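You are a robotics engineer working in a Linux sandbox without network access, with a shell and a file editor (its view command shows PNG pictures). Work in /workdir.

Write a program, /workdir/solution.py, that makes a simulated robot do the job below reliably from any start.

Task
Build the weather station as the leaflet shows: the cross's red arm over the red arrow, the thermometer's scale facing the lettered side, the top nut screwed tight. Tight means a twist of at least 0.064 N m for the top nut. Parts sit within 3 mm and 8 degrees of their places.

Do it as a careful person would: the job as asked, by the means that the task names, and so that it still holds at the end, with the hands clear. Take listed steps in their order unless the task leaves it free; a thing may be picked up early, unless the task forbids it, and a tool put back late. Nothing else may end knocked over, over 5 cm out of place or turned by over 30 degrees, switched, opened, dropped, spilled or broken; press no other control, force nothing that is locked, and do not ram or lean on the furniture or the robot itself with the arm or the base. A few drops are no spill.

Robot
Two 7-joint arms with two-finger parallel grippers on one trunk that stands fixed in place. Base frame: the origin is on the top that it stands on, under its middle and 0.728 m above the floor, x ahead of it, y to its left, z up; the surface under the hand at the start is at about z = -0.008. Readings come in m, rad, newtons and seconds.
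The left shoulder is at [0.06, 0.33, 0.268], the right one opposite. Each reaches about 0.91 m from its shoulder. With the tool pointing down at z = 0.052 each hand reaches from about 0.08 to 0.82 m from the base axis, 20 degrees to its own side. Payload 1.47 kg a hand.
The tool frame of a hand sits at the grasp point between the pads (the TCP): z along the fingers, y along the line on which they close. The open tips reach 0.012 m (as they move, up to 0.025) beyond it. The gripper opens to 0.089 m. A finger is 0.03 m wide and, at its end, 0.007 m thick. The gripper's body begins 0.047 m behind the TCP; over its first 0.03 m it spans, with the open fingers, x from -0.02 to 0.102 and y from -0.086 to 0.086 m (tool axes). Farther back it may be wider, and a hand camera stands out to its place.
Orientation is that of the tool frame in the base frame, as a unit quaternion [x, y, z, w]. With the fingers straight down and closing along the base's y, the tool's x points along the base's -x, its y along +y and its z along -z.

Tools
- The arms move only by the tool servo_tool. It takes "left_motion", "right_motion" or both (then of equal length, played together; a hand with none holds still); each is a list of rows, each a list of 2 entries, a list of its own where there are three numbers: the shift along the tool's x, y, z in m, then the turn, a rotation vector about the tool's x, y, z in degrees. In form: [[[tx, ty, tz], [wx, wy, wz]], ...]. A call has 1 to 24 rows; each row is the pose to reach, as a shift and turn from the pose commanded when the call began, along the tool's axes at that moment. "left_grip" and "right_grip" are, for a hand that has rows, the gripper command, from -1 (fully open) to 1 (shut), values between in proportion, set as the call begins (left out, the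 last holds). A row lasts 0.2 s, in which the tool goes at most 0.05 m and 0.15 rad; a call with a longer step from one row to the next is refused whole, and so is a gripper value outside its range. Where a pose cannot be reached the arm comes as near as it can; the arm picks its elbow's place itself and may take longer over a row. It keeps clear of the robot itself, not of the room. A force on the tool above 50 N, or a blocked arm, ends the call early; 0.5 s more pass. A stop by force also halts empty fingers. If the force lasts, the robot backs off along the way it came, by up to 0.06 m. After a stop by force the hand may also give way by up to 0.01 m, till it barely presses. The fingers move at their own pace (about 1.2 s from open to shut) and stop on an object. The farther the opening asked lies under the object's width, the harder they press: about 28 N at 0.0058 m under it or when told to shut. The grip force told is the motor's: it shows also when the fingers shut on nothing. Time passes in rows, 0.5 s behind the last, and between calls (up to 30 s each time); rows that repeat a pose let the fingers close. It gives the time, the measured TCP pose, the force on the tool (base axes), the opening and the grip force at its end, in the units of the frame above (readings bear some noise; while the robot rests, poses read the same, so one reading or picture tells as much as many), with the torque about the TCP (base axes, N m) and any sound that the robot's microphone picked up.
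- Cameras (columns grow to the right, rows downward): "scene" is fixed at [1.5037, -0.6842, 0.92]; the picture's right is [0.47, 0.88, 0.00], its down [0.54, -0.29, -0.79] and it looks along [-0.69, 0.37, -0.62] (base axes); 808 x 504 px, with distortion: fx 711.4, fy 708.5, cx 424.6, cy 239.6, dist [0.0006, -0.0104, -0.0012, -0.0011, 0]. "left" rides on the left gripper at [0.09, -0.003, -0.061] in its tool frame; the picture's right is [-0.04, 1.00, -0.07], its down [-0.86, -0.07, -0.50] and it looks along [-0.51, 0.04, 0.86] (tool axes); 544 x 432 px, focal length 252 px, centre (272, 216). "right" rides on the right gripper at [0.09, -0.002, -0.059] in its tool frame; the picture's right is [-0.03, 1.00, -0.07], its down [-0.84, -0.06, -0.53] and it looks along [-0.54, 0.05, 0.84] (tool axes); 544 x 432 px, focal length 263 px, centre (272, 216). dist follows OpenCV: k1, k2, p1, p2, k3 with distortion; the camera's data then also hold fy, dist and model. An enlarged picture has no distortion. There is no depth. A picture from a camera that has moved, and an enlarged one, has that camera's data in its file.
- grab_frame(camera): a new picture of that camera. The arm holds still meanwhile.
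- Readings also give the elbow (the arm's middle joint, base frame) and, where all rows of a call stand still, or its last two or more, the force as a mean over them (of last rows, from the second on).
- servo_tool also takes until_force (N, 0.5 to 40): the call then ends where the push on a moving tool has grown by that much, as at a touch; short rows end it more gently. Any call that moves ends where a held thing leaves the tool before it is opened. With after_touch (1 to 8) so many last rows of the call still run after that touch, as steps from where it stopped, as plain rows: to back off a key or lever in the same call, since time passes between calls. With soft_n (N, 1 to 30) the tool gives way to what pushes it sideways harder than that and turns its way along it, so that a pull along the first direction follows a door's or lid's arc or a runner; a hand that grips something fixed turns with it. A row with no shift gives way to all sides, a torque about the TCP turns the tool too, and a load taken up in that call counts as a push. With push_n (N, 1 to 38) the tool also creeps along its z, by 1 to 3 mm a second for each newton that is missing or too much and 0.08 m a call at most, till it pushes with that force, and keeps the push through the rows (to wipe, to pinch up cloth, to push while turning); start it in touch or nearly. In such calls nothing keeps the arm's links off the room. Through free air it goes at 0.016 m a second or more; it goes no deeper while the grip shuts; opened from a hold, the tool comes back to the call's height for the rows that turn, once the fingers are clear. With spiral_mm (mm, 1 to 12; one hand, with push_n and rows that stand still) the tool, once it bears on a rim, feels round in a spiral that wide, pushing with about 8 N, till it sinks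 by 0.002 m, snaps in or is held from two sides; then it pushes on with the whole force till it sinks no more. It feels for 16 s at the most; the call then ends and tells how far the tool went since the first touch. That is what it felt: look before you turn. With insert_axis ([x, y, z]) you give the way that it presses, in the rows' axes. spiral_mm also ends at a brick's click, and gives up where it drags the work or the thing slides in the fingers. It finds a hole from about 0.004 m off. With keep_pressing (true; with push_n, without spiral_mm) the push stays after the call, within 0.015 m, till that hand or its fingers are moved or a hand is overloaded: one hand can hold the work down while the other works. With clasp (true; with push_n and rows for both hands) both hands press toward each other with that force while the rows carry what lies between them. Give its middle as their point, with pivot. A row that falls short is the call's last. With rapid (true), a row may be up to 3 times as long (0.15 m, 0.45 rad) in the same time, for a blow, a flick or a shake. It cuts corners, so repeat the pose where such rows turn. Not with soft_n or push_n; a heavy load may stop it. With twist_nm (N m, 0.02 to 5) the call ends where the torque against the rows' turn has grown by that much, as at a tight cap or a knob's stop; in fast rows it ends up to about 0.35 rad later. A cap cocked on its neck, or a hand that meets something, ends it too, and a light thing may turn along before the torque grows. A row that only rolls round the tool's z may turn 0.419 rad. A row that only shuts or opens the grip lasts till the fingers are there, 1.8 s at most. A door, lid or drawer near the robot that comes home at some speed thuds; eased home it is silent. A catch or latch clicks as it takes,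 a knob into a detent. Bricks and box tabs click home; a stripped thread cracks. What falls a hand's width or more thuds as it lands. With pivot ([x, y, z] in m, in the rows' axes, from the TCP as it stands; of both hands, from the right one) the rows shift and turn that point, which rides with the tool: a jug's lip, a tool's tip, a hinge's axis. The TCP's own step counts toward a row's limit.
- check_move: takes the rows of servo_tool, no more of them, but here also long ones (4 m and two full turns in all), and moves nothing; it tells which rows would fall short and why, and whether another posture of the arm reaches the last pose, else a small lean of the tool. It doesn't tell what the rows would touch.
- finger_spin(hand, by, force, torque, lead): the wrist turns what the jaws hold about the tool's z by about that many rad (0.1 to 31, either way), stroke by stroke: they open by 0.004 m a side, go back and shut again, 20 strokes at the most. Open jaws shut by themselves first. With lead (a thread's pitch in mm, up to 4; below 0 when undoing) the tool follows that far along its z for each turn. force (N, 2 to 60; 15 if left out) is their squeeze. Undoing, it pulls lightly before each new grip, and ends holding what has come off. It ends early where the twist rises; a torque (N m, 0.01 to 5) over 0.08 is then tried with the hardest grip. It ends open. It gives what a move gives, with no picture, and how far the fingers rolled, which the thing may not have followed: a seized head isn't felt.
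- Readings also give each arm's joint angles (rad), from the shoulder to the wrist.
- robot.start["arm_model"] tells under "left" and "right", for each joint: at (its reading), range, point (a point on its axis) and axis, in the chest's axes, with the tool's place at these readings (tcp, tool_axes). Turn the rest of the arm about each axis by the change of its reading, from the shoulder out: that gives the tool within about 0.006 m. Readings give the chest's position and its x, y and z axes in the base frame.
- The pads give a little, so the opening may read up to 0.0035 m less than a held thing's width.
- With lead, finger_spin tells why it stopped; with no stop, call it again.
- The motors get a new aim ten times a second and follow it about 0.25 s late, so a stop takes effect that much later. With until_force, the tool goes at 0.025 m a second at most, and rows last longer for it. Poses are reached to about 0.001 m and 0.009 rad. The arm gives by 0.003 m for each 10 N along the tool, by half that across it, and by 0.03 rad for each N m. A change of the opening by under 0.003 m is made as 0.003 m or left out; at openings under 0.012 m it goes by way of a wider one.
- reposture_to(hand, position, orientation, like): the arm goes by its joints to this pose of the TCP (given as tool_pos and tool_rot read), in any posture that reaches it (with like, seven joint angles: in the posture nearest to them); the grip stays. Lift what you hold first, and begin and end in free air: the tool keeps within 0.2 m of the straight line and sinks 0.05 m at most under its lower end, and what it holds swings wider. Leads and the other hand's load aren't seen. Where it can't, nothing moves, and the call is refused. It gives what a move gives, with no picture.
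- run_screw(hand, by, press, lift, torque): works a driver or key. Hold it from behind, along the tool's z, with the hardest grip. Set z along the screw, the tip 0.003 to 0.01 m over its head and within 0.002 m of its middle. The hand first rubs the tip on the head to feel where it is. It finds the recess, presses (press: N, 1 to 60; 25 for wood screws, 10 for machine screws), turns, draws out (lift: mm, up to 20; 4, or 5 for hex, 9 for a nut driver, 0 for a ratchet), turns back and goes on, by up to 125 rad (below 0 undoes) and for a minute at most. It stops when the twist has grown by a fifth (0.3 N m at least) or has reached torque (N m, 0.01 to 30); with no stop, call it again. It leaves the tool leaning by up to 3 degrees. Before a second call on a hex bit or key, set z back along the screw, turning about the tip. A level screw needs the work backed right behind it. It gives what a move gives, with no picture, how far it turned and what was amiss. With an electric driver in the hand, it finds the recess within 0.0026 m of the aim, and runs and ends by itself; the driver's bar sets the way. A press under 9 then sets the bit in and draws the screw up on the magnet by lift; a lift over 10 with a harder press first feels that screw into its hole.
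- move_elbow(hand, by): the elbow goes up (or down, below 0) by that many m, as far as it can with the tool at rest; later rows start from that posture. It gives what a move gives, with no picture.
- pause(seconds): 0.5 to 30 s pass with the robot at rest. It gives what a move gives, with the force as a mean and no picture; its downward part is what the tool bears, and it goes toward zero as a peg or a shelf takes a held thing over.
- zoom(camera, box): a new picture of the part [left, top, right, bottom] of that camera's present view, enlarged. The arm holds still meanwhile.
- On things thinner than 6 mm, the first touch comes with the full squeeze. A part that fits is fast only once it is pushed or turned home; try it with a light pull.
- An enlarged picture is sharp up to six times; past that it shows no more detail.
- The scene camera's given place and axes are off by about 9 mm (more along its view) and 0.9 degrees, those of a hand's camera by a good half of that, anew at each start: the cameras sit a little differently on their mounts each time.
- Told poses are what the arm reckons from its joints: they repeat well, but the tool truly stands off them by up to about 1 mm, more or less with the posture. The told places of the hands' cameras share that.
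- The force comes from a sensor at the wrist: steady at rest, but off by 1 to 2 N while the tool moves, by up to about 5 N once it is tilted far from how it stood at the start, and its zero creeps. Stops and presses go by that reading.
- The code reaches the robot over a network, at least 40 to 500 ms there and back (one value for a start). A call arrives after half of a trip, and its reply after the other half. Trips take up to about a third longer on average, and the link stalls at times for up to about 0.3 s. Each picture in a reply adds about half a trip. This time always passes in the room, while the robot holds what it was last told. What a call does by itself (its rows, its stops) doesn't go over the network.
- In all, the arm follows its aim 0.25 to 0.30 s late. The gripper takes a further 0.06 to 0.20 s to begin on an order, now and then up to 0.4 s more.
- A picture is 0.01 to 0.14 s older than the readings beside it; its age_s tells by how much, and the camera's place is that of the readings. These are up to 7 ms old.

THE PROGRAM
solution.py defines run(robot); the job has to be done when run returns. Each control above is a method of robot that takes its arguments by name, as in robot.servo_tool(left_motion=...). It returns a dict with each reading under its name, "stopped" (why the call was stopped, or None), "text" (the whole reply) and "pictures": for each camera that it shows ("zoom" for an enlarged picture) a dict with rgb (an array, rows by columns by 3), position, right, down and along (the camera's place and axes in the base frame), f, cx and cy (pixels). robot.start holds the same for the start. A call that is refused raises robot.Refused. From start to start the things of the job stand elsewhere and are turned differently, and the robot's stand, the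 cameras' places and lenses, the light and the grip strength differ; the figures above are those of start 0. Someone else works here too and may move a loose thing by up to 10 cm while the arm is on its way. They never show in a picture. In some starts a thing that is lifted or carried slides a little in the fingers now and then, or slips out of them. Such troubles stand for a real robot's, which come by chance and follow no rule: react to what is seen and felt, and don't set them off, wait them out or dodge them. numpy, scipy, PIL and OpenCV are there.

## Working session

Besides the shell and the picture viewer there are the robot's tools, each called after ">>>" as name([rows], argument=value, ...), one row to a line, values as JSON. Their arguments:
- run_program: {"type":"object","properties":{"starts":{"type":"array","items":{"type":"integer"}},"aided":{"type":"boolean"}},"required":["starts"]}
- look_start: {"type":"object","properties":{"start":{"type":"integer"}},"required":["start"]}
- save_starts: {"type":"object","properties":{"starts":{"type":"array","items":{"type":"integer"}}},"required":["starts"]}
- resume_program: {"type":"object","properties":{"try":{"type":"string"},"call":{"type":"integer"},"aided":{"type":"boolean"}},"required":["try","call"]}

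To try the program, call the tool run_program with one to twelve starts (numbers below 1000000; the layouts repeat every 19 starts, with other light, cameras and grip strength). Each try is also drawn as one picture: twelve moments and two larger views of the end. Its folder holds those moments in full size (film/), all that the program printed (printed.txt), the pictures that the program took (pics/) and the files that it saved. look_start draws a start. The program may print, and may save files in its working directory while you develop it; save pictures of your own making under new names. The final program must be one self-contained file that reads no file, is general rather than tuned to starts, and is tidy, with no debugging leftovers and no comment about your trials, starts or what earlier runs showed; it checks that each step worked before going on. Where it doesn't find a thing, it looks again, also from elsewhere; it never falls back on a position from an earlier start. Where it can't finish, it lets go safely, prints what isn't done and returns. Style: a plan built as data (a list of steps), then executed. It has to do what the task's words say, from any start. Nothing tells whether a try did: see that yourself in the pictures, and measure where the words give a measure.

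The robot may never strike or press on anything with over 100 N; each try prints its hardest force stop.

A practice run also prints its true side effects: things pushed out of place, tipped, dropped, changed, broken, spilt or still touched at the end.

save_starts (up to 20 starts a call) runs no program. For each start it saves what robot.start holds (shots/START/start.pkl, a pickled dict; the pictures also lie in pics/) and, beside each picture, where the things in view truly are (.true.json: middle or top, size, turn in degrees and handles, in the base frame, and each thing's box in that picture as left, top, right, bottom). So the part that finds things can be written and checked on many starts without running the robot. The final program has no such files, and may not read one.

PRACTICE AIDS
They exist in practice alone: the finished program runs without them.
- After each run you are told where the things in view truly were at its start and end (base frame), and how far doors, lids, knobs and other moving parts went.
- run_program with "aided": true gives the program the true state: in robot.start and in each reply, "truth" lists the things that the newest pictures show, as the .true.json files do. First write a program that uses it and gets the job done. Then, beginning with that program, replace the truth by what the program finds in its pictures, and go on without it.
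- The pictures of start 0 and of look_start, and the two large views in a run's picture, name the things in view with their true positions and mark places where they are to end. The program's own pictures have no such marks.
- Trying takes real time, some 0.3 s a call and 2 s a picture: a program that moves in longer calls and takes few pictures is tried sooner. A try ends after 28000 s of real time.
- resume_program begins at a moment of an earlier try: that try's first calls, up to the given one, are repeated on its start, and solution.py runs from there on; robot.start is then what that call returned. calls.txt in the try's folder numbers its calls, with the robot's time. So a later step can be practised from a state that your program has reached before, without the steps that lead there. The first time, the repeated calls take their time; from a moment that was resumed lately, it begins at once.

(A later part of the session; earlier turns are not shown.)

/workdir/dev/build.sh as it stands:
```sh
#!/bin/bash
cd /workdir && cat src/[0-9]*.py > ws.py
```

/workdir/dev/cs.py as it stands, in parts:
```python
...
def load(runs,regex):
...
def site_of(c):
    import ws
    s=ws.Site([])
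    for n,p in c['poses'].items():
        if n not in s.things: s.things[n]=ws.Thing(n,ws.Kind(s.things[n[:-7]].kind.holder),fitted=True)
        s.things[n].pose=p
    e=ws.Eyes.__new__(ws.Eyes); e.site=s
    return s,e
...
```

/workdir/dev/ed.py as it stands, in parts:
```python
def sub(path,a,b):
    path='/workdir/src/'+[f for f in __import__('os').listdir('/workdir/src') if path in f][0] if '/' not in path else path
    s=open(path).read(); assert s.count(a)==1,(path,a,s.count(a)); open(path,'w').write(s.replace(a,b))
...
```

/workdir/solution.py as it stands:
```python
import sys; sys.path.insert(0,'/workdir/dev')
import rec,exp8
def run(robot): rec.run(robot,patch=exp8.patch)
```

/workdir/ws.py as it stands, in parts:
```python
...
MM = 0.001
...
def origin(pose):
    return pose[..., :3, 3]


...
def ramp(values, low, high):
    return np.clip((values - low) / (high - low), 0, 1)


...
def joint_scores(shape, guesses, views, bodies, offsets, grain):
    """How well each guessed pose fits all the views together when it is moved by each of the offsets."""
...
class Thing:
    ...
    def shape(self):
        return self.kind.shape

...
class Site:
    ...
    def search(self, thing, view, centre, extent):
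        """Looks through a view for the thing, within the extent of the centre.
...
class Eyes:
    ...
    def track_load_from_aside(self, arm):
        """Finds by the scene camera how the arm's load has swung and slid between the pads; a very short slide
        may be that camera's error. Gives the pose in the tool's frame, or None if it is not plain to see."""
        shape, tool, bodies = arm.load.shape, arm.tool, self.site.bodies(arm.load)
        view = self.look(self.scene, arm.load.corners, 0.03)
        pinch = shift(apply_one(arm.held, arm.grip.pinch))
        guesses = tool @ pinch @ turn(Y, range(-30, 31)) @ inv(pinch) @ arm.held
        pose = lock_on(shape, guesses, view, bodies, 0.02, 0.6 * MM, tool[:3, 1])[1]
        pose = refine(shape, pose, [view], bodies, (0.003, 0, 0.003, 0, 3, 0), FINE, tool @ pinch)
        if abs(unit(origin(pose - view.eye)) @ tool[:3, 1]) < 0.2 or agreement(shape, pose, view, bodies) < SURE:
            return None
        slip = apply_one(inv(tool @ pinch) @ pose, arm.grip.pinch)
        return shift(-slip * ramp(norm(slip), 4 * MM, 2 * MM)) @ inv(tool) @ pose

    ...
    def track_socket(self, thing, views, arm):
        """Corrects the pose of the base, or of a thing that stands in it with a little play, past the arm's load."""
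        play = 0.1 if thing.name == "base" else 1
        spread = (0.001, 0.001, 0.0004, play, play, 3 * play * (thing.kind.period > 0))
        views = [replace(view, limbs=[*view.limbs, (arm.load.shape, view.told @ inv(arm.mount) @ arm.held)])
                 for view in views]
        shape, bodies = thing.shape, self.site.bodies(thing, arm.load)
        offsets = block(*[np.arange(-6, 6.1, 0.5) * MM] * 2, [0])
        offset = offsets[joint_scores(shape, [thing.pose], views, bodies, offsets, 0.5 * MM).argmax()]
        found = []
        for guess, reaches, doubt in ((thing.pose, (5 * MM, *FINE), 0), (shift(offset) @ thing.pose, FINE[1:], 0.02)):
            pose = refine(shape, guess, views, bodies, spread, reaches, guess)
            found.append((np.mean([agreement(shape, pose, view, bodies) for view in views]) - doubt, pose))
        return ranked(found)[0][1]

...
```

```bash
cd /workdir; cat src/50_plan.py; cat dev/exp8.py
```

```text
# ---------------------------------------------------------------------------
# The kit and the plan. Lengths are in millimetres and angles in degrees here.
# ---------------------------------------------------------------------------

ANY_WAY = tuple(range(0, 360, 15))
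SQUARE = (0, 90, 180, 270)
FROM_ABOVE, ALL_ROUND = range(-60, 61, 10), range(-180, 180, 10)
STEEPEST = 65


def tilt_cost(tools, steepest=STEEPEST):
    return np.where(tilt(tools) < steepest, 0.075 * tilt(tools), np.inf)


@dataclass(frozen=True)
class Grip:
    point: tuple                    # the point of the thing that lies between the pads
    width: float
    depth: float                    # how far the finger tips reach past that point
    headings: tuple = ANY_WAY       # the directions that the tool's x may have on the thing
    offsets: tuple = (0, -8, 8)     # where the point may lie along the pads
    tilts: range = FROM_ABOVE       # how the tool may be turned about the line on which it closes
    banks: tuple = (0,)             # how the pads may stand aslant to the thing's faces
    squeeze: float = 8              # how far under the width the jaws are told to go
    sink: float = 0                 # how much farther the tips go at last, to bear on the thing
    rolls: bool = False             # the thing can turn about its axis as the pads close
    spare: bool = False             # it serves only to bring the thing within reach or to set it upright

    @property
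    def pinch(self):
        return np.multiply(self.point, MM)

    def opening(self, wider):
        return min((self.width + wider) * MM, FULL_OPENING)

    @lru_cache(maxsize=None)
    def grasps(self, shape):
        """Tool poses in the shape's frame, and what each costs for being aslant or off centre."""
        direction, pitch, bank, offset = block(self.headings, self.tilts, self.banks, self.offsets).T
        back = self.depth * MM - tip_reach(self.opening(0))
        tools = (shift(self.pinch) @ turn(Z, direction) @ turn(Y, pitch) @ turn(X, bank) @ DOWNWARD
                 @ shift(np.outer(offset * MM, X) + back * Z))
        costs = 0.1 * abs(bank) + 0.2 * abs(offset)
        boxes = gripper_boxes(self.opening(4 + max(self.banks) % 90 / 2))
        fits = box_gaps(tools, boxes, as_balls(shape.cloud)) > MM
        return tools[fits], costs[fits]


def spare_grip(*figures, **options):
    return Grip(*figures, tilts=ALL_ROUND, spare=True, **options)


def endwise_grip(length):
    """The pads close along the thing's z."""
    return Grip((0, 0, length / 2), length, 3, ANY_WAY, (0, -10, 10), range(1), (90,), spare=True)


def stubby_grips(width):
    """The spare grips on a short cylinder."""
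    return [*[spare_grip((0, 0, z), width, 3, offsets=(0, -4, 4, -7, 7, -10, 10)) for z in (4.5, 11.5)],
            endwise_grip(16)]


@dataclass(frozen=True)
class Spot:
    """The patch that gives a thing away in a picture."""
    colour: str
    point: tuple
    radius: float
    rivals: int = 12                # how many patches of that look may have to be tried
    decoy: float = 0                # the agreement that a mere shadow can reach


@dataclass(frozen=True, eq=False)
class Kind:
    shape: Shape
    spot: Spot = None
    grips: list = ()                # the first is the best
    period: int = 360               # the turn after which it looks the same; 0 if it is round
    rests: tuple = (0,)             # the turns about its x in which it can lie
    leans: tuple = (0,)             # the leans at which it may be let go on the ground
    play: float = 0.3               # how far it may lean where it stands
    holder: Shape = None            # the block that it comes in
    off_board: tuple = (-200, 80)   # how far outside the work board it is likely to be, at the least and the most

    @cached_property
    def packed(self):
        """The kind as it comes, in its holder."""
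        if self.holder is None:
            return self
        return replace(self, shape=self.shape + self.holder, spot=Spot("amber", (0, 0, 10), 24), rests=(0,))

    def attitudes(self, rest, step):
        """All the ways to be turned in one of its rests, so many degrees apart."""
        return turn(Z, np.arange(0, (self.period or 1) if rest % 180 == 0 else 360, step)) @ turn(X, rest)

    def stances(self, grip, grasps):
        """For each grasp, the most upright pose in which to let go over a spot of level ground, and its cost."""
        angles = np.outer(self.leans, (-1, 1)).reshape(-1, 1)
        axes = unit(np.cross(Z, grasps[:, :3, 2] + 0.001 * grasps[:, :3, 0]))
        poses = turn(axes, angles[:, 0]) @ shift(-self.shape.middle)
        hand = np.vstack(mirrored(gripper_boxes(grip.opening(0))))
        lowest = lowest_point(poses, self.shape.corners)
        fall = np.maximum(lowest - lowest_point(poses @ grasps, hand) + 2.5 * MM, 0)
        falls_free = ((fall < 12 * MM) & (abs((poses @ grasps)[..., 2, 1]) < 0.4)
                      & ((angles == 0) | (apply_one(poses, grip.pinch)[..., 2] > -5 * MM)))
        turns_left = abs(angles) // 80
        costs = 0.2 * abs(angles) + 20 * turns_left + 0.4 * fall / MM + tilt_cost(poses @ grasps)
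        costs[~falls_free] = np.inf
        best = costs.argmin(0), np.arange(len(grasps))
        return shift(np.outer((fall - lowest)[best], Z)) @ poses[best], costs[best]


@dataclass(frozen=True)
class Step:
    part: str
    onto: str                       # the thing that takes the part; the figures are in its frame
    seat: tuple                     # where the part's foot ends
    ledges: dict                    # the heights at which its foot may catch on the way in, and its play there
    turns: tuple = ANY_WAY          # how the part may be turned against the base
    slides: bool = False            # it may be let go short of its seat, and slides home
    screwed: bool = False

    @property
    def way(self):
        """The metres from the first ledge to the seat."""
        return (max(self.ledges) - self.seat[2]) * MM

    @property
    def free_way(self):
        """The metres above the seat from which nothing can hold the part up."""
        return (min(self.ledges) - self.seat[2] - 4.5) * MM

    def play(self, height):
        """The metres of play at the ledge that lies nearest to so many metres above the seat."""
        return self.ledges[min(self.ledges, key=lambda ledge: abs(ledge - self.seat[2] - height / MM))] * MM


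FIXTURES = {
    "base": Kind(BASE, Spot("green", (0, 0, 0), 50, 30)),
    "board": Kind(BOARD),
    "leaflet": Kind(LEAFLET, Spot("green", (120, -72, 44), 35), off_board=(0, 220)),
}

FLAT = (0, 30, 50, 65, 180)
CUPS = [spare_grip(tuple(apply_one(turn(Z, angle), (53, -5, 14))), 14, 6, (angle, angle + 180))
        for angle in (0, 120, 240)]
DISCS = [spare_grip(tuple(apply_one(turn(Z, angle), (51.3, 0, 2.5))), 20.2, 4, (angle, angle + 180))
         for angle in SQUARE]
FINS = [spare_grip((x, 0, z), 5, 4, (0, 180), (0,), banks=(-20, 0, 20)) for x, z in ((48, 11), (-56, 15), (-56, 5))]
SPACERS = Kind(SPACER, Spot("black", (0, 0, 8), 9, 36, 0.8),
               [Grip((0, 0, 12), 18, 5), *stubby_grips(18)], period=0, rests=(0, 90), leans=(0, 15, 25, 90))

# Large things come first, so that they are known when small ones of their colour are sought.
PARTS = {
    "thermometer": Kind(THERMOMETER, Spot("orange", (0, 0, 45), 20),
                        [Grip((0, 0, 79), 8, 11, (0, 180)), Grip((0, 0, 70), 30, 1, (90, 270), (0, -13, 13), ALL_ROUND),
                         Grip((0, 0, 70), 8, 1, (0, 180), (0, -8, 8), ALL_ROUND)],
                        rests=(0, 90, -90), leans=(0, 90), play=1.5, holder=THERMOMETER_HOLDER),
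    "mast": Kind(MAST, Spot("striped", (0, 0, 60), 18, 60),
                 [Grip((0, 0, 130), 8, 25, rolls=True),
                  Grip((0, 0, 100), 8, 3, ANY_WAY, (0, -5, 5, -10, 10), ALL_ROUND, rolls=True)],
                 period=90, rests=(0, 95), leans=(0, 95), play=1.5, holder=MAST_HOLDER),
    "funnel": Kind(FUNNEL, Spot("blue", (0, 0, 22), 25),
                   [Grip((0, 0, 26), 54.8, 7, tilts=ALL_ROUND, squeeze=6), spare_grip((0, 0, 3), 32.8, 3)],
                   period=0, rests=(0, 58, 180), leans=(0, 20, 58, 95, 180)),
    "rotor": Kind(ROTOR, Spot("yellow", (0, 0, 12), 12),
                  [Grip((0, 0, 12), 24, 6, tuple(range(0, 360, 60)), (-12, -9, -6, 6, 9, 12), rolls=True), *CUPS],
                  period=120, rests=(0, 180), leans=FLAT),
    "vane": Kind(VANE, Spot("red", (0, 0, 10), 12),
                 [Grip((0, 0, 11), 24, 5, (-15, 0, 15, 165, 180, 195), rolls=True), *FINS,
                  spare_grip((0, 0, 16), 24, 1.5, (90, 270), (-8, 8), sink=3.5), endwise_grip(16)],
                 rests=(0, 90, -90, 180), leans=(*FLAT, 90)),
    "cross": Kind(CROSS, Spot("red", (0, 48, 4), 9), [Grip((0, 0, 13), 26, 4, SQUARE, (0, -6, 6)), *DISCS],
                  rests=(0, 180), leans=FLAT),
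    "tube": Kind(TUBE, Spot("striped", (0, 0, 42), 20),
                 [Grip((0, 0, 63), 40, 13, squeeze=6), *[spare_grip((0, 0, z), 40, 6, squeeze=6) for z in (15, 55)],
                  endwise_grip(75)],
                 period=0, rests=(0, 90, 180), leans=(0, 90, 180)),
    "nut": Kind(NUT, Spot("blue", (0, 0, 10), 13),
                [Grip((0, 0, 10), 25.5, 5, offsets=(0,)), *stubby_grips(25.5)],
                period=30, rests=(0, 90, 180), leans=(0, 15, 30, 90, 100, 180)),
    "lower spacer": SPACERS,
    "upper spacer": SPACERS,
}

ROD = {150: 1.2, 142.5: 0.5}

# The base's y points along the red arrow. So does the cross's red arm, and the thermometer's scale is on its -y.
# The cross is set a trifle against the way in which the nut will drag it.
PLAN = [
    Step("mast", "base", (0, 0, -18), {0: 0.7}, SQUARE),
    Step("cross", "mast", (0, 0, 60), {150: 2.5, 76: 0.7}, (1.5,), slides=True),
    Step("lower spacer", "mast", (0, 0, 76), ROD, slides=True),
    Step("vane", "mast", (0, 0, 92), ROD, slides=True),
    Step("upper spacer", "mast", (0, 0, 108), ROD, slides=True),
    Step("rotor", "mast", (0, 0, 124), ROD, slides=True),
    Step("nut", "mast", (0, 0, 142), {150: 1}, screwed=True),
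    Step("tube", "base", (-105, 0, -18), {0: 0.6}),
    Step("funnel", "tube", (0, 0, 65), {75: 0.6}),
    Step("thermometer", "base", (105, 0, -18), {0: 0.55}, (0,)),
]

NUT_TORQUE = 0.1    # N m
THREAD_PITCH = 1.25


"""practice: the thermometer alone, taken again and again with a grasp that is off in ways the program doesn't know"""
import sys,os,pickle; sys.path.insert(0,'/workdir/dev')
import rec, numpy as np
from numpy.linalg import inv
def patch(ws,S):
    ws.PLAN[:]=[s for s in ws.PLAN if s.part=='thermometer']*4; ws.ATTEMPTS=6
    rng=np.random.default_rng(int(os.getcwd().split('start')[-1])); k=[0]; o=ws.Builder.persist; so=ws.Arm.set_opening; off=[None]; n=[0]
    def count(*a,**k):
        n[0]+=1
        if n[0]>500: raise rec.End()
    S['hook'](ws.Link,'call',None,count)
    def set_opening(arm,w):
        if off[0] is not None and w<.005: arm.glide(arm.tool@off[0],.004); off[0]=None
        so(arm,w)
    ws.Arm.set_opening=set_opening
    def persist(b,task,*a):
        if a:
            th=b.things['thermometer']; th.fitted=False; b.locate(a[0]); t=b.site.plan_fitting(a[0])
            p=[(0,0,0),(0,0,rng.choice([-1,1])*rng.uniform(2,9)),(rng.uniform(-6,6),rng.uniform(-9,-3),0),(rng.uniform(-6,6),rng.uniform(-9,0),rng.uniform(-9,9))][k[0]]; k[0]+=1
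            print('OFF',np.round(p,1)); off[0]=ws.shift((p[0]*1e-3,0,p[1]*1e-3))@ws.about(np.array([0,0,.014]),ws.turn(ws.Y,p[2]))
            b.grasp(th,t); b.lift(t.arm)
        return o(b,task,*a)
    ws.Builder.persist=persist
    ag=ws.agreement; rf=ws.refine
    def refine(shape,g,views,*a,**k):
        r=rf(shape,g,views,*a,**k)
        if a[1]==(0.003,0,0.003,0,3,0):
            arm=next(x for x in S['b'].arms if x.load)
            print('   raw',(ws.apply_one(inv(a[3])@r,arm.grip.pinch)*1e3).round(1),round(ag(shape,r,views[0],a[0]),2),'cos',round(ws.unit(ws.origin(r-views[0].eye))@arm.tool[:3,1],2))
        return r
    ws.refine=refine
```

```bash
cd /workdir; ls -d runs/041*; for d in runs/041_*; do echo "## $d"; grep -E "OFF|raw|aside|load|socket|touches|Trouble" $d/out.txt | sed -E 's/^\[[^]]*\] //; s/thermometer //; s/ w 0.*//; s/ yaw\S+//; s/^ +//; s/socket base \([^)]*\) \([^)]*\)/sock/; s/ tilt0\/0//' | cut -c1-110 | tr '\n' ' ' | sed 's/OFF/\nOFF/g'; echo; done | cut -c1-900
```

```text
runs/041_start437
runs/041_start441
runs/041_start447
runs/041_start452
## runs/041_start437

OFF [0 0 0] raw [1.4 0.  1.8] 0.93 cos -0.62 aside  (-0.0 0.0 -0.0) (0.0 -2.2 0.0) ERR(-0.2 0.0 1.4) tilt2/3 load 0.89 (0.2 -0.1 2.1) (-0.0 0.9 0.0) ERR(-0.2 -1.3 -0.7) tilt1/3 sock ERR(-0.4 0.7 -1.2) touches (-0.6 -0.2 -1.5) (1.5 -0.0 0.4) (-1.2 -0.2 -17.6) 
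OFF [ 0.   0.  -4.8] raw [ 2.1 -0.  -3.4] 0.93 cos -0.29 aside same (0.0 0.0 0.0) (0.0 0.0 0.0) ERR(-4.9 -0.1 -4.2) tilt0/1 load 0.91 (3.5 -0.1 -2.5) (-0.1 2.3 -0.0) ERR(-3.2 0.3 -1.7) tilt2/1 sock ERR(-1.2 1.1 -0.9) touches (1.1 0.4 -1.1) (-1.0 -0.0 -18.9) 
OFF [ 4.5 -3.2  0. ] raw [-4.1  0.   2.1] 0.93 cos -0.29 aside same (0.0 0.0 0.0) (0.0 0.0 0.0) ERR(2.6 1.8 0.9) tilt0/1 load 0.79 (-4.5 0.1 0.1) (-0.0 -0.5 0.0) ERR(-1.5 1.0 0.8) tilt0/1 sock ERR(-0.9 1.2 -1.0) touches (-0.1 0.1 -16.5) 
OFF [ 1.  -6.2 -0.4] raw [ 1.  -0.   2.8] 0.94 cos -0.29 aside same (0.0 0.0 0.0) (0.0 0.0 0.0) ERR(-3.4 -0.1 1.4) tilt0/1 load 0.91 (1.5 0.0 3.4) (-0.1 1.7 -0.0) ERR(-3.2 -0.0 -2.0) tilt2/1 sock ERR(-1.1 1.2 -1.2) touches (0.1 -0.2 -0.8) (-0.7 0.4 -2.3) (0.6 0.3 -0.9) (-1.2 -0.3 -19.0) 
## runs/041_start441

OFF [0 0 0] raw [ 2.5 -0.  -0.4] 0.89 cos -0.48 aside  (0.0 0.0 0.0) (-0.0 -0.9 -0.0) ERR(1.2 -1.1 -1.2) tilt1/1 load 0.92 (-0.4 -0.3 0.0) (-0.1 0.0 0.0) ERR(1.3 -1.7 -1.2) tilt1/1 sock ERR(0.6 -1.3 -1.2) touches (-0.3 0.3 -17.2) 
OFF [ 0.  0. -2.] raw [-1.4  0.  -1.1] 0.88 cos 0.51 aside  (0.0 0.0 0.0) (-0.0 -1.9 -0.0) ERR(1.0 -0.3 0.7) tilt2/2 load 0.89 (-2.3 -0.2 -0.0) (-0.0 0.1 -0.0) ERR(-0.7 1.3 0.8) tilt2/2 sock ERR(0.4 1.5 0.1) touches (-0.7 -0.3 -17.3) 
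OFF [-1.8 -8.7  0. ] raw [ 1.9 -0.   6.2] 0.88 cos 0.5 aside  (1.9 -0.0 6.2) (-0.0 -2.0 -0.0) ERR(-0.1 -0.2 1.7) tilt2/2 load 0.93 (-0.5 0.1 0.1) (-0.2 -0.4 0.0) ERR(-0.2 1.0 1.7) tilt2/2 Trouble: the has moved in the fingers raw [ 0.5  0.  -0. ] 0.89 cos 0.51 aside  (-0.0 -0.0 0.0) (-0.0 0.1 0.0) ERR(-1.0 0.4 1.4) load 0.93 (-0.2 -0.0 0.1) (-0.0 -0.2 -0.0) ERR(-1.0 0.4 1.3) sock ERR(0.7 0.8 -0.0) touches (-0.2 0.1 -16.1) 
OFF [ 5.7 -4.6  7.6] raw [-6.3  0.   2.6] 0.88 cos 0.51 aside  (-6.3 -0.0 2.6) (0.0 -10.5 -0.0) ERR(-0.4 0.2 1.3) tilt11/11 load 0.92 (-0.2 -0.1 0.1) (-0.1 0.0 -0.0) ERR(-0.5 0.4 1.2) tilt10/11 Trouble: the has moved in the fingers raw [1.  0.  0.4] 0.9 cos 0.51 aside  (0.0 0.0 -0.0) (-0.0 -0.2 0.0) ERR(-0.8 1.4 1.5) load 0.90 (0.2 0.2 0.1) (-0.0 0.1 -0.0) ERR(-0.9 1.2 1.5) sock ERR(0.7 0.6 0.1) touches (-0.2 0.0 -0.5) (1.0 0.6 1.7) (0.3 -0.4 1.0) (-0.7 -0.3 -16.6) 
## runs/041_start447

OFF [0 0 0] raw [-0.1 -0.  -1.7] 0.92 cos -0.41 aside  (-0.0 0.0 0.0) (-0.0 -1.0 -0.0) ERR(0.2 0.1 -0.2) tilt1/1 load 0.90 (-2.3 -0.5 0.0) (-0.1 0.4 -0.0) ERR(0.1 -2.6 -0.2) tilt1/1 sock ERR(0.8 -1.1 -0.2) touches (-0.8 -0.1 -0.3) (0.7 0.3 0.6) (-0.6 -0.2 -0.3) (0.7 -0.2 0.7) (-0.8 0.0 -17.2) 
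OFF [0. 0. 9.] raw [-1.8 -0.   0.7] 0.93 cos -0.41 aside  (-0.0 0.0 0.0) (0.0 -13.6 0.0) ERR(-0.1 1.3 2.2) tilt13/13 load 0.84 (-2.9 -0.5 0.1) (-0.1 0.3 0.0) ERR(-0.1 -1.9 2.1) tilt13/13 Trouble: the has moved in the fingers raw [ 2.8 -0.   1.2] 0.94 cos -0.41 aside  (0.1 0.0 0.0) (0.0 -0.8 0.0) ERR(-0.4 -2.9 1.6) tilt1/1 load 0.93 (1.1 -0.1 0.4) (-0.2 0.1 -0.0) ERR(-0.8 -1.8 1.5) tilt1/1 sock ERR(0.7 -0.8 0.3) touches (-0.2 0.5 -16.7) 
OFF [ 3.4 -8.9  0. ] raw [-1.2  0.   6.4] 0.93 cos -0.41 aside  (-1.2 0.0 6.4) (0.0 -3.3 -0.0) ERR(-0.1 -0.1 0.3) tilt3/4 load 0.88 (-2.9 -0.1 0.0) (-0.2 0.2 0.0) ERR(0.2 -3.2 0.2) tilt3/4 Trouble: the has moved in the fingers raw [ 3.8 -0.  -0.4] 0.92 cos -0.4 aside  (1.5 0.0 -0.2) (0.0 -0.9 -0.0) ERR(-0.2 -1.3 0.1) tilt1/1 load 0.95 (-0.6 -0.1 0.0) (-0.1 0.5 -0.0) ERR(-0.2 -2.2 0.1) tilt0/1 sock ERR(0.7 -0.7 -0.2) touches (0.4 -0.5 0.4) (-0.9 -0.0 -17.4) 
OFF [ 4.9 -6.6 -2.6] raw [-6.6  0.   6.8] 0.87 cos -0.41 aside  (-6.6 0.0 6.8) (0.0 -4.4 -0.0) ERR(0.5 -0.6 4.5) tilt5/3 load 0.92 (1.1 -1.5 0.0) (0.0 0.3 0.0) ERR(-1.1 -0.0 4.5) tilt4/3 Trouble: the has moved in the fingers raw [1.1 0.  3. ] 0.89 cos -0.4 aside  (0.1 0.0 0.2) (0.0 0.1 0.0) ERR(-1.2 -0.3 3.5) tilt0/1 load 0.94 (-0.0 0.0 -0.0) (0.0 0.1 0.0) ERR(-1.1 -0.5 3.5) tilt0/1 sock ERR(0.6 -1.1 -0.1) touches (0.1 -0.3 -13.9) 
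## runs/041_start452

OFF [0 0 0] raw [ 1.   0.  -1.1] 0.91 cos -0.57 aside  (0.0 0.0 0.0) (0.0 -0.8 0.0) ERR(-0.4 -1.0 -0.3) tilt1/0 load 0.92 (-1.4 -0.8 0.1) (-0.0 0.2 0.0) ERR(-1.5 -2.3 -0.3) sock ERR(-0.2 -0.7 -1.4) touches (-0.7 0.1 -1.1) (1.1 -0.2 0.5) (-0.5 0.3 -17.6) 
OFF [0.  0.  4.3] raw [ 4.7 -0.  -2.6] 0.9 cos -0.58 aside  (4.7 -0.0 -2.6) (-0.0 -2.1 0.0) ERR(-0.4 0.3 -0.1) tilt2/2 load 0.92 (-1.8 -0.7 0.1) (0.0 0.2 0.0) ERR(-1.6 -1.4 -0.2) tilt2/2 sock ERR(-0.1 -0.6 -1.3) touches (-0.2 0.4 -0.3) (0.3 -0.3 1.0) (-0.4 -0.5 1.4) (-0.3 0.6 0.1) (1.3 0.4 1.4) (1.1 -0.3 1.3) (-1.3 0.1 - 
OFF [ 5.1 -3.8  0. ] raw [-0.  -0.  -0.2] 0.91 cos -0.58 aside  (-0.0 0.0 0.0) (0.0 -1.2 0.0) ERR(0.2 -0.2 -0.2) tilt1/1 load 0.88 (-2.3 -0.8 0.0) (-0.0 0.3 0.0) ERR(-1.1 -2.5 -0.2) tilt1/1 sock ERR(-0.1 -0.6 -1.4) touches (0.3 -0.2 1.2) (-0.9 0.5 -16.5) 
OFF [-3.8 -3.7  6.8] raw [7.1 0.  0.7] 0.88 cos -0.58 aside  (7.1 0.0 0.7) (-0.0 -8.7 -0.0) ERR(0.6 0.7 1.0) tilt8/8 load 0.91 (-2.5 -0.8 0.1) (0.0 -0.1 -0.0) ERR(-0.8 -1.4 0.9) tilt9/8 Trouble: the has moved in the fingers raw [1.1 0.  1.3] 0.9 cos -0.58 aside  (0.0 0.0 -0.0) (0.0 -0.0 -0.0) ERR(-1.2 -1.5 -0.3) load 0.88 (-1.1 -0.1 3.7) (-0.1 1.4 -0.0) ERR(-1.8 -3.0 -4.1) tilt1/0 sock ERR(0.1 -0.3 -1.3) touches (-0.9 0.0 -2.5) (1.1 -0.8 -1.6) (0.1 0.1 -1.5) (0.1 0.3 -1.5) (0.2 -0.6 -1.5) (0.9 0.0 -1.8) (-0.9 -0. 
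```

```bash
cd /workdir; grep -E "load thermometer|socket base|touches" runs/042_start452/out.txt | head -6 | cut -c1-260; grep -n "ERR" -B8 -A4 dev/rec.py | head -70
```

```text
[  58 t156 c40] load thermometer 0.95 (-3.0 -0.2 -0.1) (0.0 -1.2 -0.0) ERR(0.6 0.7 0.2) yaw-0 tilt1/2 w 0.0081 27.6
[  60 t160 c40] socket base (-0.1 0.3 0.1) (-0.0 -0.0 0.0) ERR(0.1 0.2 -0.3) yaw-0 tilt0/0
      touches (-0.1 0.3 -1.5) (0.1 -0.1 -17.8)
[  88 t206 c42] load thermometer 0.90 (-2.2 -0.5 -3.6) (-0.0 -2.6 -0.0) ERR(-1.4 -2.1 -0.2) yaw-0 tilt3/2 w 0.0081 28.1
[  90 t210 c42] socket base (-0.6 -0.3 -0.7) (-0.0 0.0 0.2) ERR(-0.4 -0.4 -1.1) yaw-0 tilt0/0
      touches (-0.2 0.1 0.7) (0.6 0.3 0.7) (-0.8 -0.9 0.7) (0.5 -0.1 0.5) (-0.8 -0.2 0.5) (1.0 -0.0 0.7) (-1.5 0.5 -0.1) (0.6 -0.8 0.9) (-0.1 0.5 0.7) (-0.4 -0.5 0.8) (-1.9 0.7 -1.2) (0.9 0.2 0.6) (-1.8 0.4 -17.3)
48-        print(f'[{robot.n:4d} t{S["b"].link.readings["time"]:.0f} c{time.process_time()-S["t0"]:.0f}]',*a,flush=True)
49-    def mm(v): return '('+' '.join(f'{x*1e3:.1f}' for x in v)+')'
50-    def dg(T): return '('+' '.join(f'{x:.1f}' for x in np.degrees(ws.rotvec_of(T)))+')'
51-    def err(thing,pose):
52-        c=ws.apply_one(pose,thing.shape.middle); T=[t for t in S['b'].link.readings.get('truth',[]) if t['name']==TN.get(thing.name)]
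53-        if not T: return ''
54-        t=min(T,key=lambda t:norm(c-t['centre'])); tc=np.array(t['centre'])
55-        if thing.name=='rotor': tc=tc-.013*ws.turn(ws.Z,t['yaw'])[:3,0]; c=ws.apply_one(pose,(0,0,.014))
56:        return f'ERR{mm(c-tc)} yaw{ws.wrap(ws.heading(pose[:3,0])-t["yaw"],thing.kind.period or .01):.0f} tilt{ws.lean(pose):.0f}/{t["tilt"]}'
57-    def hook(cls,name,after,before=None):
58-        if not hasattr(cls,name): return
59-        o=getattr(cls,name)
60-        def f(self,*a,**k):
```

```bash
cd /workdir; cat > /tmp/b.py <<'E'
import re,glob,numpy as np
rows=[]
for f in sorted(glob.glob('runs/0[34]*/out.txt')):
    cur=None
    for l in open(f):
        m=re.search(r'\] load (\w+( spacer)?) ',l)
        if m: cur=m.group(1)
        if 'touches' in l and cur=='thermometer':
            t=np.array([[float(x) for x in g.split()] for g in re.findall(r'\(([^)]*)\)',l)])
            if len(t) and t.shape[1]==3: rows.append((f.split('/')[1],len(t),*t[-1]))
ok=np.array([r[1:] for r in rows if r[4]<-10 and r[0][:3]<'041'])
print(len(rows),len(ok)); print('pecks',np.percentile(ok[:,0],[25,50,75,90,100])); print('x',np.sort(ok[:,1])); print('y',np.sort(ok[:,2]))
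print([r[:2] for r in rows if r[4]>-10])
E
dev/py /tmp/b.py; cat dev/ed.py
```

```text
0 0
def sub(path,a,b):
    path='/workdir/src/'+[f for f in __import__('os').listdir('/workdir/src') if path in f][0] if '/' not in path else path
    s=open(path).read(); assert s.count(a)==1,(path,a,s.count(a)); open(path,'w').write(s.replace(a,b))
def between(path,a,b,new):
    path='/workdir/src/'+[f for f in __import__('os').listdir('/workdir/src') if path in f][0]
    s=open(path).read(); assert s.count(a)==1,(a,s.count(a)); i=s.index(a); j=s.index(b,i+1) if b else len(s); open(path,'w').write(s[:i]+new+s[j:])Traceback (most recent call last):
  File "/tmp/b.py", line 12, in <module>
    print(len(rows),len(ok)); print('pecks',np.percentile(ok[:,0],[25,50,75,90,100])); print('x',np.sort(ok[:,1])); print('y',np.sort(ok[:,2]))
                                                          ~~^^^^^
IndexError: too many indices for array: array is 1-dimensional, but 2 were indexed
```

```bash
cd /workdir; sed -i "s#'runs/0\[34\]\*/out.txt'#'/workdir/runs/0[34]*/out.txt'#; s#f.split('/')\[1\]#f.split('/')[3]#" /tmp/b.py; dev/py /tmp/b.py
```

```text
62 25
pecks [1. 1. 2. 4. 6.]
x [-2.1 -1.8 -1.4 -1.4 -1.2 -1.  -1.  -0.7 -0.6 -0.6 -0.6 -0.6 -0.5 -0.5
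 -0.4 -0.4 -0.4 -0.3 -0.2 -0.2 -0.1 -0.1  0.2  0.3  0.8]
y [-0.6 -0.5 -0.3 -0.3 -0.3 -0.2 -0.2 -0.2 -0.2 -0.1 -0.1 -0.1 -0.1 -0.1
 -0.   0.1  0.2  0.2  0.2  0.2  0.4  0.5  0.7  0.8  0.8]
[('037_start424', 2), ('041_start452', 11), ('042_start437', 14), ('042_start437', 28), ('042_start448', 14), ('042_start448', 28), ('042_start448', 14), ('042_start452', 17)]
```

```bash
cd /workdir; cat dev/so.py | head -40; grep -n "GLIMPSED.*=" src/*.py | head -3; grep -nE "funnel|socket tube|Trouble" runs/040_start455/out.txt | tail -42 | cut -c1-150; ls runs/040_start455 | head -20
```

```text
"""so.py RUNS REGEX: load + socket trackers on cases; residual against where the part finally went in"""
import cs,sys,types,time,re; from ws import *; import ws
R={}
for c in cs.load(sys.argv[1],'socket|load'):
    if c['kind']=='load': L=c; continue
    if 'end' not in c or not re.search(sys.argv[2],c['load']): continue
    s,e=cs.site_of(c); th=s.things[c['name']]; th.pose=c['guess']; ld=s.things[c['load']]
    arm=types.SimpleNamespace(load=ld,held=L['held'],mount=c['mount'],grip=ld.kind.grips[0],offers=1)
    step=[p for p in PLAN if p.part==c['load']][0]; t0=time.time(); arm.held=e.track_load(arm,L['views'])[1]
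    new=e.track_socket(th,c['views'],arm); pt=np.array([*step.seat[:2],max(step.ledges) if step.slides and step.part!='cross' or step.screwed else min(step.ledges)])*MM
    d=[(apply_one(p,pt)-origin(c['end']@h))@turn(Z,heading(c['end'][:3,0]))[:3,:2]*1e3 for p,h in ((c['pose'],c['held']),(new,arm.held))]; r=[norm(x) for x in d]
    R.setdefault(c['load'].split()[-1],[]).append([*r,*d[1]])
    if abs(r[0]-r[1])>.8 or r[1]>2: print(c['label'],c['load'],np.round(d,1).tolist())
for k,v in R.items(): print(k,len(v),np.sqrt(np.mean(np.square(v),0))[:2].round(2),'mean',np.mean(v,0)[2:].round(2))
src/60_site.py:12:GLIMPSED, SEEN, SURE = 0.36, 0.62, 0.8
6:[  13 t14 c7] search funnel scene ['0.87 (372.3 344.1 4.9) l58', '0.41 (488.6 408.8 4.9) l58']
13:[  13 t14 c17] search funnel scene ['0.87 (372.3 344.1 4.9) l58', '0.41 (488.6 408.8 4.9) l58']
16:[  33 t90 c32] identify funnel 0.92 (352.5 331.2 14.1) (-0.8 0.8 -1.7) l58 ERR(0.6 0.1 -0.6) yaw0 tilt58/58
115:[ 254 t777 c76] === step funnel
116:[ 254 t777 c79] plan funnel ('right', 0, [67.24, 0.72, 0.03, 109.68, -17.08, -6.99], 0.073, 't40 c13')
120:[ 264 t808 c80] track funnel 0.97 (3.4 0.5 0.4) (-5.1 0.4 4.3) ERR(0.9 0.2 -0.8) yaw0 tilt58/58
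121:Trouble: the funnel has to be taken another way
122:[ 265 t812 c80] === step funnel
123:[ 265 t812 c81] plan funnel ('right', 0, [67.17, 0.72, 0.03, 105.26, -14.75, -12.95], 0.073, 't40 c14')
124:[ 268 t816 c81] track funnel 0.96 (-0.0 -0.4 0.1) (-2.6 0.1 -0.1) ERR(0.9 0.2 -0.7) yaw-0 tilt58/58
125:[ 270 t820 c81] track funnel 0.98 (0.1 2.3 0.2) (1.9 0.1 5.2) ERR(1.0 1.0 -0.5) yaw-0 tilt58/58
126:Trouble: there is no clear way for the right arm
127:[ 275 t832 c82] === step funnel
128:Trouble: there is no clear way for the right arm
129:[ 276 t834 c83] === step funnel
131:[ 281 t843 c84] load funnel 0.96 (-0.6 -0.3 -0.5) (0.0 0.0 0.0) ERR(0.6 -0.5 -1.7) yaw-0 tilt0/5 w 0.0547 20.8
132:[ 283 t847 c84] socket tube (-6.0 -6.0 0.0) (-0.0 -0.0 -0.0) ERR(-5.1 -5.1 0.0) yaw0 tilt0/0
133:Trouble: the funnel did not go home
135:[ 411 t1048 c85] === step funnel
137:[ 416 t1068 c86] letgo funnel l0 t40 ERR(-0.1 -0.1 -0.4) yaw0 tilt0/0
138:Trouble: the funnel has to be taken anew
139:[ 419 t1076 c86] === step funnel
143:[ 441 t1134 c100] identify funnel 0.95 (592.6 201.6 16.2) (-0.6 1.5 0.3) l1 ERR(1.0 0.1 0.5) yaw0 tilt1/0
144:[ 441 t1134 c100] plan funnel ('left', 0, [-13.35, 0.55, 0.04, -80.25, -1.37, 0.07], 0.073, 't0 c2')
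145:[ 445 t1156 c100] track funnel 0.98 (0.3 1.4 -0.7) (1.0 -0.4 0.0) ERR(1.2 1.3 -0.1) yaw-0 tilt0/0
146:[ 447 t1160 c101] track funnel 0.98 (0.4 -0.2 0.7) (-0.0 -0.3 -0.0) ERR(1.5 1.0 0.5) yaw-0 tilt0/0
148:Trouble: the left arm did not get through: stopped in row 5 (left hand): the held thing left the tool; the commanded pose is now the measured one
149:[ 453 t1173 c102] letgo funnel l0 t0 ERR(-0.1 -0.2 171.5) yaw-0 tilt0/0
150:[ 454 t1174 c102] === step funnel
153:[ 467 t1184 c104] search funnel scene ['0.94 (590.7 204.7 1.0) l0']
154:[ 473 t1204 c114] identify funnel 0.95 (590.6 204.7 16.5) (0.8 -0.9 0.0) l1 ERR(0.4 -0.2 0.5) yaw-0 tilt1/0
155:[ 473 t1204 c114] plan funnel ('left', 0, [-13.32, 0.55, 0.04, -86.13, -0.85, 0.16], 0.073, 't0 c2')
156:[ 477 t1226 c115] track funnel 0.98 (0.7 0.6 -0.7) (0.4 -0.3 0.0) ERR(1.1 0.3 -0.2) yaw0 tilt0/0
157:[ 479 t1230 c115] track funnel 0.96 (0.2 0.2 0.7) (0.5 -0.2 0.0) ERR(1.2 0.3 0.5) yaw0 tilt0/0
159:[ 488 t1247 c117] load funnel 0.94 (-0.2 -0.7 0.3) (-0.0 0.1 -0.0) ERR(1.5 -0.5 0.7) yaw0 tilt0/0 w 0.0545 21.2
160:[ 490 t1252 c117] socket tube (0.1 -0.9 1.0) (0.0 0.1 -0.0) ERR(0.8 -0.8 1.6) yaw0 tilt0/0
162:[ 495 t1265 c117] letgo funnel l0 t0 ERR(1.6 -0.6 1.3) yaw0 tilt0/0
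163:[ 497 t1267 c117] seated funnel 0.98 (-0.4 -0.8 -0.0) (-0.8 0.8 0.0) ERR(0.8 -1.4 1.6) yaw0 tilt1/0
164:The funnel is in its place.
__pycache__
calls.txt
film
film.png
out.txt
pics
printed.txt
rec_000.pkl
rec_001.pkl
rec_002.pkl
rec_003.pkl
rec_004.pkl
rec_005.pkl
rec_006.pkl
solution.py
state_0043.pkl
state_0078.pkl
state_0106.pkl
state_0130.pkl
state_0154.pkl
```

```bash
cd /workdir; sed -n '/^def agreement/,/^def /p;/^def joint_scores/,/^def /p' src/30_vision.py; sed -n 1,47p dev/rec.py; sed -n 60,120p dev/rec.py
```

```text
def joint_scores(shape, guesses, views, bodies, offsets, grain):
    """How well each guessed pose fits all the views together when it is moved by each of the offsets."""
    middle, scores = apply_one(guesses[0], shape.middle), []
    for view in views:
        patch, maps = score_maps(shape, guesses, view, bodies, 1.3 * abs(offsets).max(), grain)
        pixels = patch.project(middle + offsets) - patch.project(middle) + maps.shape[1] // 2
        u, v = np.clip(np.round(pixels), 0, maps.shape[1] - 1).astype(int).T
        scores.append(maps[:, v, u])
    return np.mean(scores, axis=0)


def slide(shape, guesses, view, bodies, span, grain, up=Z):
def agreement(shape, pose, view, bodies):
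    """From 0 to 1, how well the picture shows the shape at just this pose."""
    return lock_on(shape, [pose], view, bodies, 0, max(0.4 * MM, shape.radius / 150))[0]


def match_edges(shape, pose, view, bodies, reach):
"""dev wrapper: logs and records a run of ws.py"""
import sys,io,os,time,pickle,traceback,contextlib,importlib.util,shutil,copy
import numpy as np, cv2
from numpy.linalg import inv,norm
TN={'mast':'mast','cross':'direction cross','vane':'wind vane','rotor':'wind cup rotor','tube':'rain tube','funnel':'rain funnel','thermometer':'thermometer','nut':'top nut','lower spacer':'spacer','upper spacer':'spacer','leaflet':'leaflet','base':'weather station base'}
def load_ws(path):
    spec=importlib.util.spec_from_file_location('ws',path); m=importlib.util.module_from_spec(spec); sys.modules['ws']=m; spec.loader.exec_module(m); return m
def pack(r):
    r=dict(r); r['pictures']={k:{**p,'rgb':cv2.imencode('.png',p['rgb'],[cv2.IMWRITE_PNG_COMPRESSION,1])[1]} for k,p in r.get('pictures',{}).items()}; return r
def unpack(r):
    r=dict(r); r['pictures']={k:{**p,'rgb':cv2.imdecode(p['rgb'],1)} for k,p in r.get('pictures',{}).items()}; return r
class Tap:
    def __init__(s,robot):
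        s.robot=robot; s.start=robot.start; s.Refused=robot.Refused; s.n=0
        s.buf=[('start',{},pack(robot.start))]; s.k=0
    def flush(s):
        pickle.dump(s.buf,open(f'rec_{s.k:03d}.pkl','wb')); s.k+=1; s.buf=[]
    def __getattr__(s,name):
        def f(**kw):
            s.n+=1
            try: r=getattr(s.robot,name)(**kw)
            except s.Refused as e:
                s.buf.append((name,kw,str(e))); raise
            s.buf.append((name,kw,pack(r)))
            if len(s.buf)>=80: s.flush()
            return r
        return f
class End(BaseException): pass
def records(d):
    import glob
    return [x for f in sorted(glob.glob(d+'/rec_*.pkl')) for x in pickle.load(open(f,'rb'))]
class Replay:
    class Refused(Exception): pass
    def __init__(s,d,stop=None):
        s.R=records(d); s.start=unpack(s.R[0][2]); s.n=0; s.stop=stop or len(s.R)-1
    def __getattr__(s,name):
        def f(**kw):
            if s.n>=s.stop: raise End()
            s.n+=1; nm,k,r=s.R[s.n]
            if nm!=name: print('DIVERGED',s.n,nm,name); raise End()
            if isinstance(r,str): raise s.Refused(r)
            return unpack(r)
        return f
def instrument(ws,robot,cases=None):
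    S=dict(b=None,t0=time.process_time(),truth={})
    def P(*a):
        if S.get('offs'): print('      touches',*S.pop('offs'))
        def f(self,*a,**k):
            if before: before(self,*a,**k)
            r=o(self,*a,**k)
            if after: after(r,self,*a,**k)
            return r
        setattr(cls,name,f)
    def call(r,self,control,**k):
        if (r.get('stopped') and not(S.get('seat') is not None and any(a.load for a in S['b'].arms) and 'as much as was asked' in r['stopped'])) or control=='finger_spin' or 'sound' in r.get('text',''):
            h='left' if 'left_motion' in k or k.get('hand')=='left' else 'right'
            P('  ',control,{a:b for a,b in k.items() if a in('until_force','push_n')},(r['stopped'] or '').split(';')[0].split('): ')[-1].replace('the force on the tool changed by as much as was asked','touch')[:70],r.get(h+'_tool_pos'),r.get(h+'_ft_force'),[l[-70:] for l in r['text'].split('\n') if 'since the first' in l or 'rolled' in l or 'sound' in l or 'heard' in l])
    hook(ws.Link,'call',call)
    hook(ws.Builder,'__init__',lambda r,self,*a:S.update(b=self))
    hook(ws.Site,'search',lambda r,self,th,v,*a,**k:P('search',th.name,v.camera.name,[f'{s:.2f} {mm(ws.origin(p))} l{ws.lean(p):.0f}' for s,p in r[:3]]))
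    hook(ws.Eyes,'calibrate',lambda r,self,v,*a:P('calib',v[0].camera.name,mm(ws.origin(v[0].camera.correction)),dg(v[0].camera.correction),v[0].camera.grey,mm(ws.origin(r)),err(self.site.things['base'],r)))
    hook(ws.Eyes,'track',lambda r,self,th,g,v,*a,**k:P('track',th.name,f'{r[0]:.2f}',mm(ws.origin(r[1])-ws.origin(g)),dg(r[1]@inv(g)),err(th,r[1])))
    hook(ws.Eyes,'track_load',lambda r,self,arm,*a:P('load',arm.load.name,f'{r[0]:.2f}',mm(ws.origin(r[1])-ws.origin(arm.held)),dg(r[1]@inv(arm.held)),err(arm.load,arm.tool@r[1]),'w',arm.opening,self.link.readings[arm.side+'_gripper_force']))
    hook(ws.Eyes,'track_load_from_aside',lambda r,self,arm:P('aside none') if r is None else P('aside',mm(ws.apply_one(r-arm.held,arm.grip.pinch)),dg(r@inv(arm.held)),err(arm.load,arm.tool@r)))
    hook(ws.Eyes,'track_socket',lambda r,self,th,*a:P('socket',th.name,mm(ws.origin(r)-ws.origin(th.pose)),dg(r@inv(th.pose)),err(th,r)))
    hook(ws.Eyes,'track_seated',lambda r,self,th,seat,*a:P('seated',th.name,f'{r[0]:.2f}',mm(ws.origin(r[1])-ws.origin(seat)),dg(r[1]@inv(seat)),err(th,r[1])))
    hook(ws.Arm,'swivel_to',lambda r,a,s:S['q'][2]!=s and P('swivel',a.side,S['q'][[0,2]],a.joints[[0,2]],mm(ws.origin(a.tool)-S['p'])),lambda a,s:S.update(q=a.joints,p=ws.origin(a.tool)))
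    hook(ws.Eyes,'read_scale',lambda r,self,th,v:P('scale',v.camera.name,r,err(th,th.pose)))
    hook(ws.Eyes,'identify',lambda r,self,th,p,v:P('identify',th.name,f'{r[0]:.2f}',mm(p),mm(ws.apply_one(r[1],th.shape.middle)-p),f'l{ws.lean(r[1]):.0f}',err(th,r[1])))
    hook(ws.Eyes,'track_base',lambda r,self,v:P('base',f'{r:.2f}',mm(ws.origin(self.site.base-S['base'])),dg(self.site.base@inv(S['base'])),err(self.site.things['base'],self.site.base)),lambda self,v:S.update(base=self.site.base))
    hook(ws.Builder,'let_go',lambda r,self,a:P('letgo',r.name,f'l{ws.lean(r.pose):.0f} t{ws.tilt(a.tool):.0f}',err(r,r.pose)))
    hook(ws.Site,'plan_transfer',lambda r,self,th,*a,**k:th in self.things.values() and P('plan',th.name,r and (r.arm.side,th.kind.grips.index(r.grip),r.arm.to_polar(th.pose@r.grasp).round(2).tolist(),round(r.opening,3),f't{ws.tilt(r.grasp):.0f} c{r.cost:.0f}')))
    hook(ws.Site,'plan_drag',lambda r,self,a,th:P('drag',th.name,a.side,mm(th.middle),r and (round(ws.tilt(r[0])),r[1],mm(r[2]))))
    hook(ws.Builder,'aim',lambda r,self,arm,step:S.update(seat=r[0],way=step.way),lambda *a:S.update(seat=None))
    def sv(r,arm,poses,*a,**k):
        if arm.load and S.get('seat') is not None:
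            o=inv(S['seat'])@arm.tool@arm.held; d=ws.origin(o); dt=ws.turn(ws.Z,-ws.heading((inv(S['seat'])@arm.tool)[:3,0]))[:3,:3]@d
            if d[2]-S['way']<.02 and norm(d[:2])<.01 and (r or S.get('all')): S.setdefault('offs',[]).append(mm([*dt[:2],d[2]-S['way']])+('' if r else 'f' if k else 't'))
    hook(ws.Arm,'servo',sv)
    def snap(self,step):
        P('=== step',step.part)
        if isinstance(robot,Tap):
            st=dict(things={n:dict(t.__dict__,kind=None) for n,t in self.things.items()},cams={c.name:(c.correction,c.grey) for c in [self.eyes.scene]+[a.camera for a in self.arms]},
              arms={a.side:(a.board,a.load and a.load.name,a.held,a.load and a.load.kind.grips.index(a.grip)) for a in self.arms},readings={k:v for k,v in self.link.readings.items() if k!='pictures'},start=pack(S['start']))
            pickle.dump(st,open(f'state_{robot.n+S.get("n0",0):04d}.pkl','wb'))
    hook(ws.Builder,'carry_out',None,snap)
    S['P']=P; S['hook']=hook
    return S
def restore(ws,S,robot,path):
    st=pickle.load(open(path,'rb')); now=robot.start; robot.start=S['start']=unpack(st['start']); S['n0']=int(path[-8:-4])
    b=ws.Builder(robot); b.link.readings.update(st['readings'])
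    for n,d in st['things'].items():
        if n not in b.things: b.site.note(b.things[n[:-7]],d['pose'])
    for n,d in st['things'].items(): b.things[n].__dict__.update({k:v for k,v in d.items() if k!='kind'})
    for c in [b.eyes.scene]+[a.camera for a in b.arms]: c.correction,c.grey=st['cams'][c.name]
    for a in b.arms: a.board,l,a.held,g=st['arms'][a.side]; a.load=l and b.things[l]; a.grip=l and a.load.kind.grips[g]
    b.survey=lambda:None
    ws.PLAN[:]=[s for s in ws.PLAN if not b.things[s.part].fitted]
    return b
def run(robot,state=None,patch=None):
    shutil.copy('/workdir/ws.py','ws_used.py'); ws=load_ws('ws_used.py'); tap=Tap(robot)
    with open('out.txt','w') as f, contextlib.redirect_stdout(f):
        S=instrument(ws,tap); S['start']=robot.start
        if patch: patch(ws,S)
        try:
            if state: restore(ws,S,tap,state).build()
            else: ws.run(tap)
        except End: pass
```

```bash
cd /workdir; export OMP_NUM_THREADS=1 OPENBLAS_NUM_THREADS=1; cat > /tmp/e.py <<'E'
from ed import *
sub('70_eyes',"""        offset = offsets[joint_scores(shape, [thing.pose], views, bodies, offsets, 0.5 * MM).argmax()]
""","""        scores = joint_scores(shape, [thing.pose], views, bodies, offsets, 0.5 * MM)
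        offset = offsets[np.argmax(scores - norm(offsets, axis=1))]
""")
sub('70_eyes',"ramp(norm(slip), 4 * MM, 2 * MM)","ramp(norm(slip), 5 * MM, 3 * MM)")
E
dev/py /tmp/e.py && bash dev/build.sh; awk 'length>120' src/*.py; sed -n 1,25p dev/cs.py | cut -c1-220
```

```text
"""case store: python cs.py RUN... extracts tracker cases into runs/RUN/cases_*.pkl ; load(runs, regex) gives them for the current ws.py"""
import sys,re,glob,pickle,os; sys.path.insert(0,'/workdir/dev'); sys.path.insert(0,'/workdir')
import numpy as np,cv2
def extract(run):
    import rp
    ws,C,b=rp.cases(run); out=[]; memo={}
    for c in C:
        if c['kind'] in('search','calib'): continue
        vs=[]
        for v in c['views']:
            if id(v.rgb) not in memo: memo[id(v.rgb)]=cv2.imencode('.png',v.rgb,[cv2.IMWRITE_PNG_COMPRESSION,1])[1]
            vs.append(dict(png=memo[id(v.rgb)],cam=(v.camera.name,v.camera.correction,v.camera.grey),told=v.told,focal=v.focal,centre=v.centre,
               limbs=[(s.balls if hasattr(s,'balls') else round(2*abs(s.corners[0,1]),3),p) for s,p in v.limbs]))
        out.append({**{k:v for k,v in c.items() if k not in('shape','bodies')},'views':vs})
    for f in glob.glob(f'/workdir/runs/{run}/cases_*.pkl'): os.remove(f)
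    for i in range(0,len(out),60): pickle.dump(out[i:i+60],open(f'/workdir/runs/{run}/cases_{i:03d}.pkl','wb'))
def load(runs,regex):
    import ws
    K={**ws.FIXTURES,**ws.PARTS}; SH={n:k.shape for n,k in K.items()}; SH.update({n+' holder':k.holder for n,k in K.items() if k.holder})
    for f in sorted(g for r in runs.split(',') for g in glob.glob(f'/workdir/runs/{r}/cases_*.pkl')):
        for c in pickle.load(open(f,'rb')):
            if re.search(regex,c['tag']):
                c['views']=[ws.View(cv2.imdecode(v['png'],1),ws.Camera(v['cam'][0],None,*v['cam'][1:]),v['told'],v['focal'],v['centre'],[(ws.gripper_shape(s) if np.ndim(s)==0 else ws.Balls(s),p) for s,p in v['limbs']]) f
                c['shape']=SH[c['name']]; c['bodies']=[(SH[n],p) for n,p in c['poses'].items() if p is not None and n not in('board',c['name'])] if c['kind']!='load' else []
                c['label']=c['run'].replace('_start','s')+' '+c['tag']
```

```bash
cd /workdir; export OMP_NUM_THREADS=1 OPENBLAS_NUM_THREADS=1; grep -n "np.argmax(scores - norm\|5 \* MM, 3 \* MM" ws.py; (timeout 280 dev/py cs.py 040_start455 2>&1 | tail -3); timeout 250 dev/py so.py 040_start455 . 2>&1 | tail -14; cp ws.py solution.py; cp ws.py dev/solution_043.py; cp -r src src_bak_043; python3 -c "import ast;ast.parse(open('/workdir/solution.py').read())"; df -h /workdir | tail -1
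```

```text
1727:        return shift(-slip * ramp(norm(slip), 5 * MM, 3 * MM)) @ inv(tool) @ pose
1751:        offset = offsets[np.argmax(scores - norm(offsets, axis=1))]
mast 1 [0.58 0.58] mean [ 0.54 -0.21]
cross 1 [0.18 0.18] mean [0.07 0.17]
spacer 2 [0.59 0.59] mean [-0.52 -0.27]
vane 1 [0.19 0.19] mean [ 0.01 -0.19]
rotor 1 [0.5 0.5] mean [0.  0.5]
nut 1 [0.39 0.39] mean [0.38 0.09]
tube 1 [0.68 0.68] mean [-0.16 -0.66]
funnel 1 [0.61 0.61] mean [ 0.56 -0.24]
thermometer 1 [0.31 0.51] mean [-0.48  0.16]
/dev/vda        252G   16G   66G  20% /
```

```bash
cd /workdir; export OMP_NUM_THREADS=1 OPENBLAS_NUM_THREADS=1; cat > /tmp/c.py <<'E'
import cs,types; from ws import *
for c in cs.load('040_start455','socket'):
    if c['load']!='funnel': continue
    s,e=cs.site_of(c); th=s.things[c['name']]; th.pose=c['guess']; ld=s.things[c['load']]
    arm=types.SimpleNamespace(load=ld,held=c['held'],mount=c['mount'])
    print(c['label'],(origin(c['pose']-c['guess'])*1e3).round(1),(origin(e.track_socket(th,c['views'],arm)-c['guess'])*1e3).round(1))
E
dev/py /tmp/c.py
```

```text
040s455 283 socket tube [-6. -6.  0.] [ 0. -0.  0.]
040s455 490 socket tube [ 0.1 -0.9  1. ] [ 0.1 -0.9  1. ]
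```

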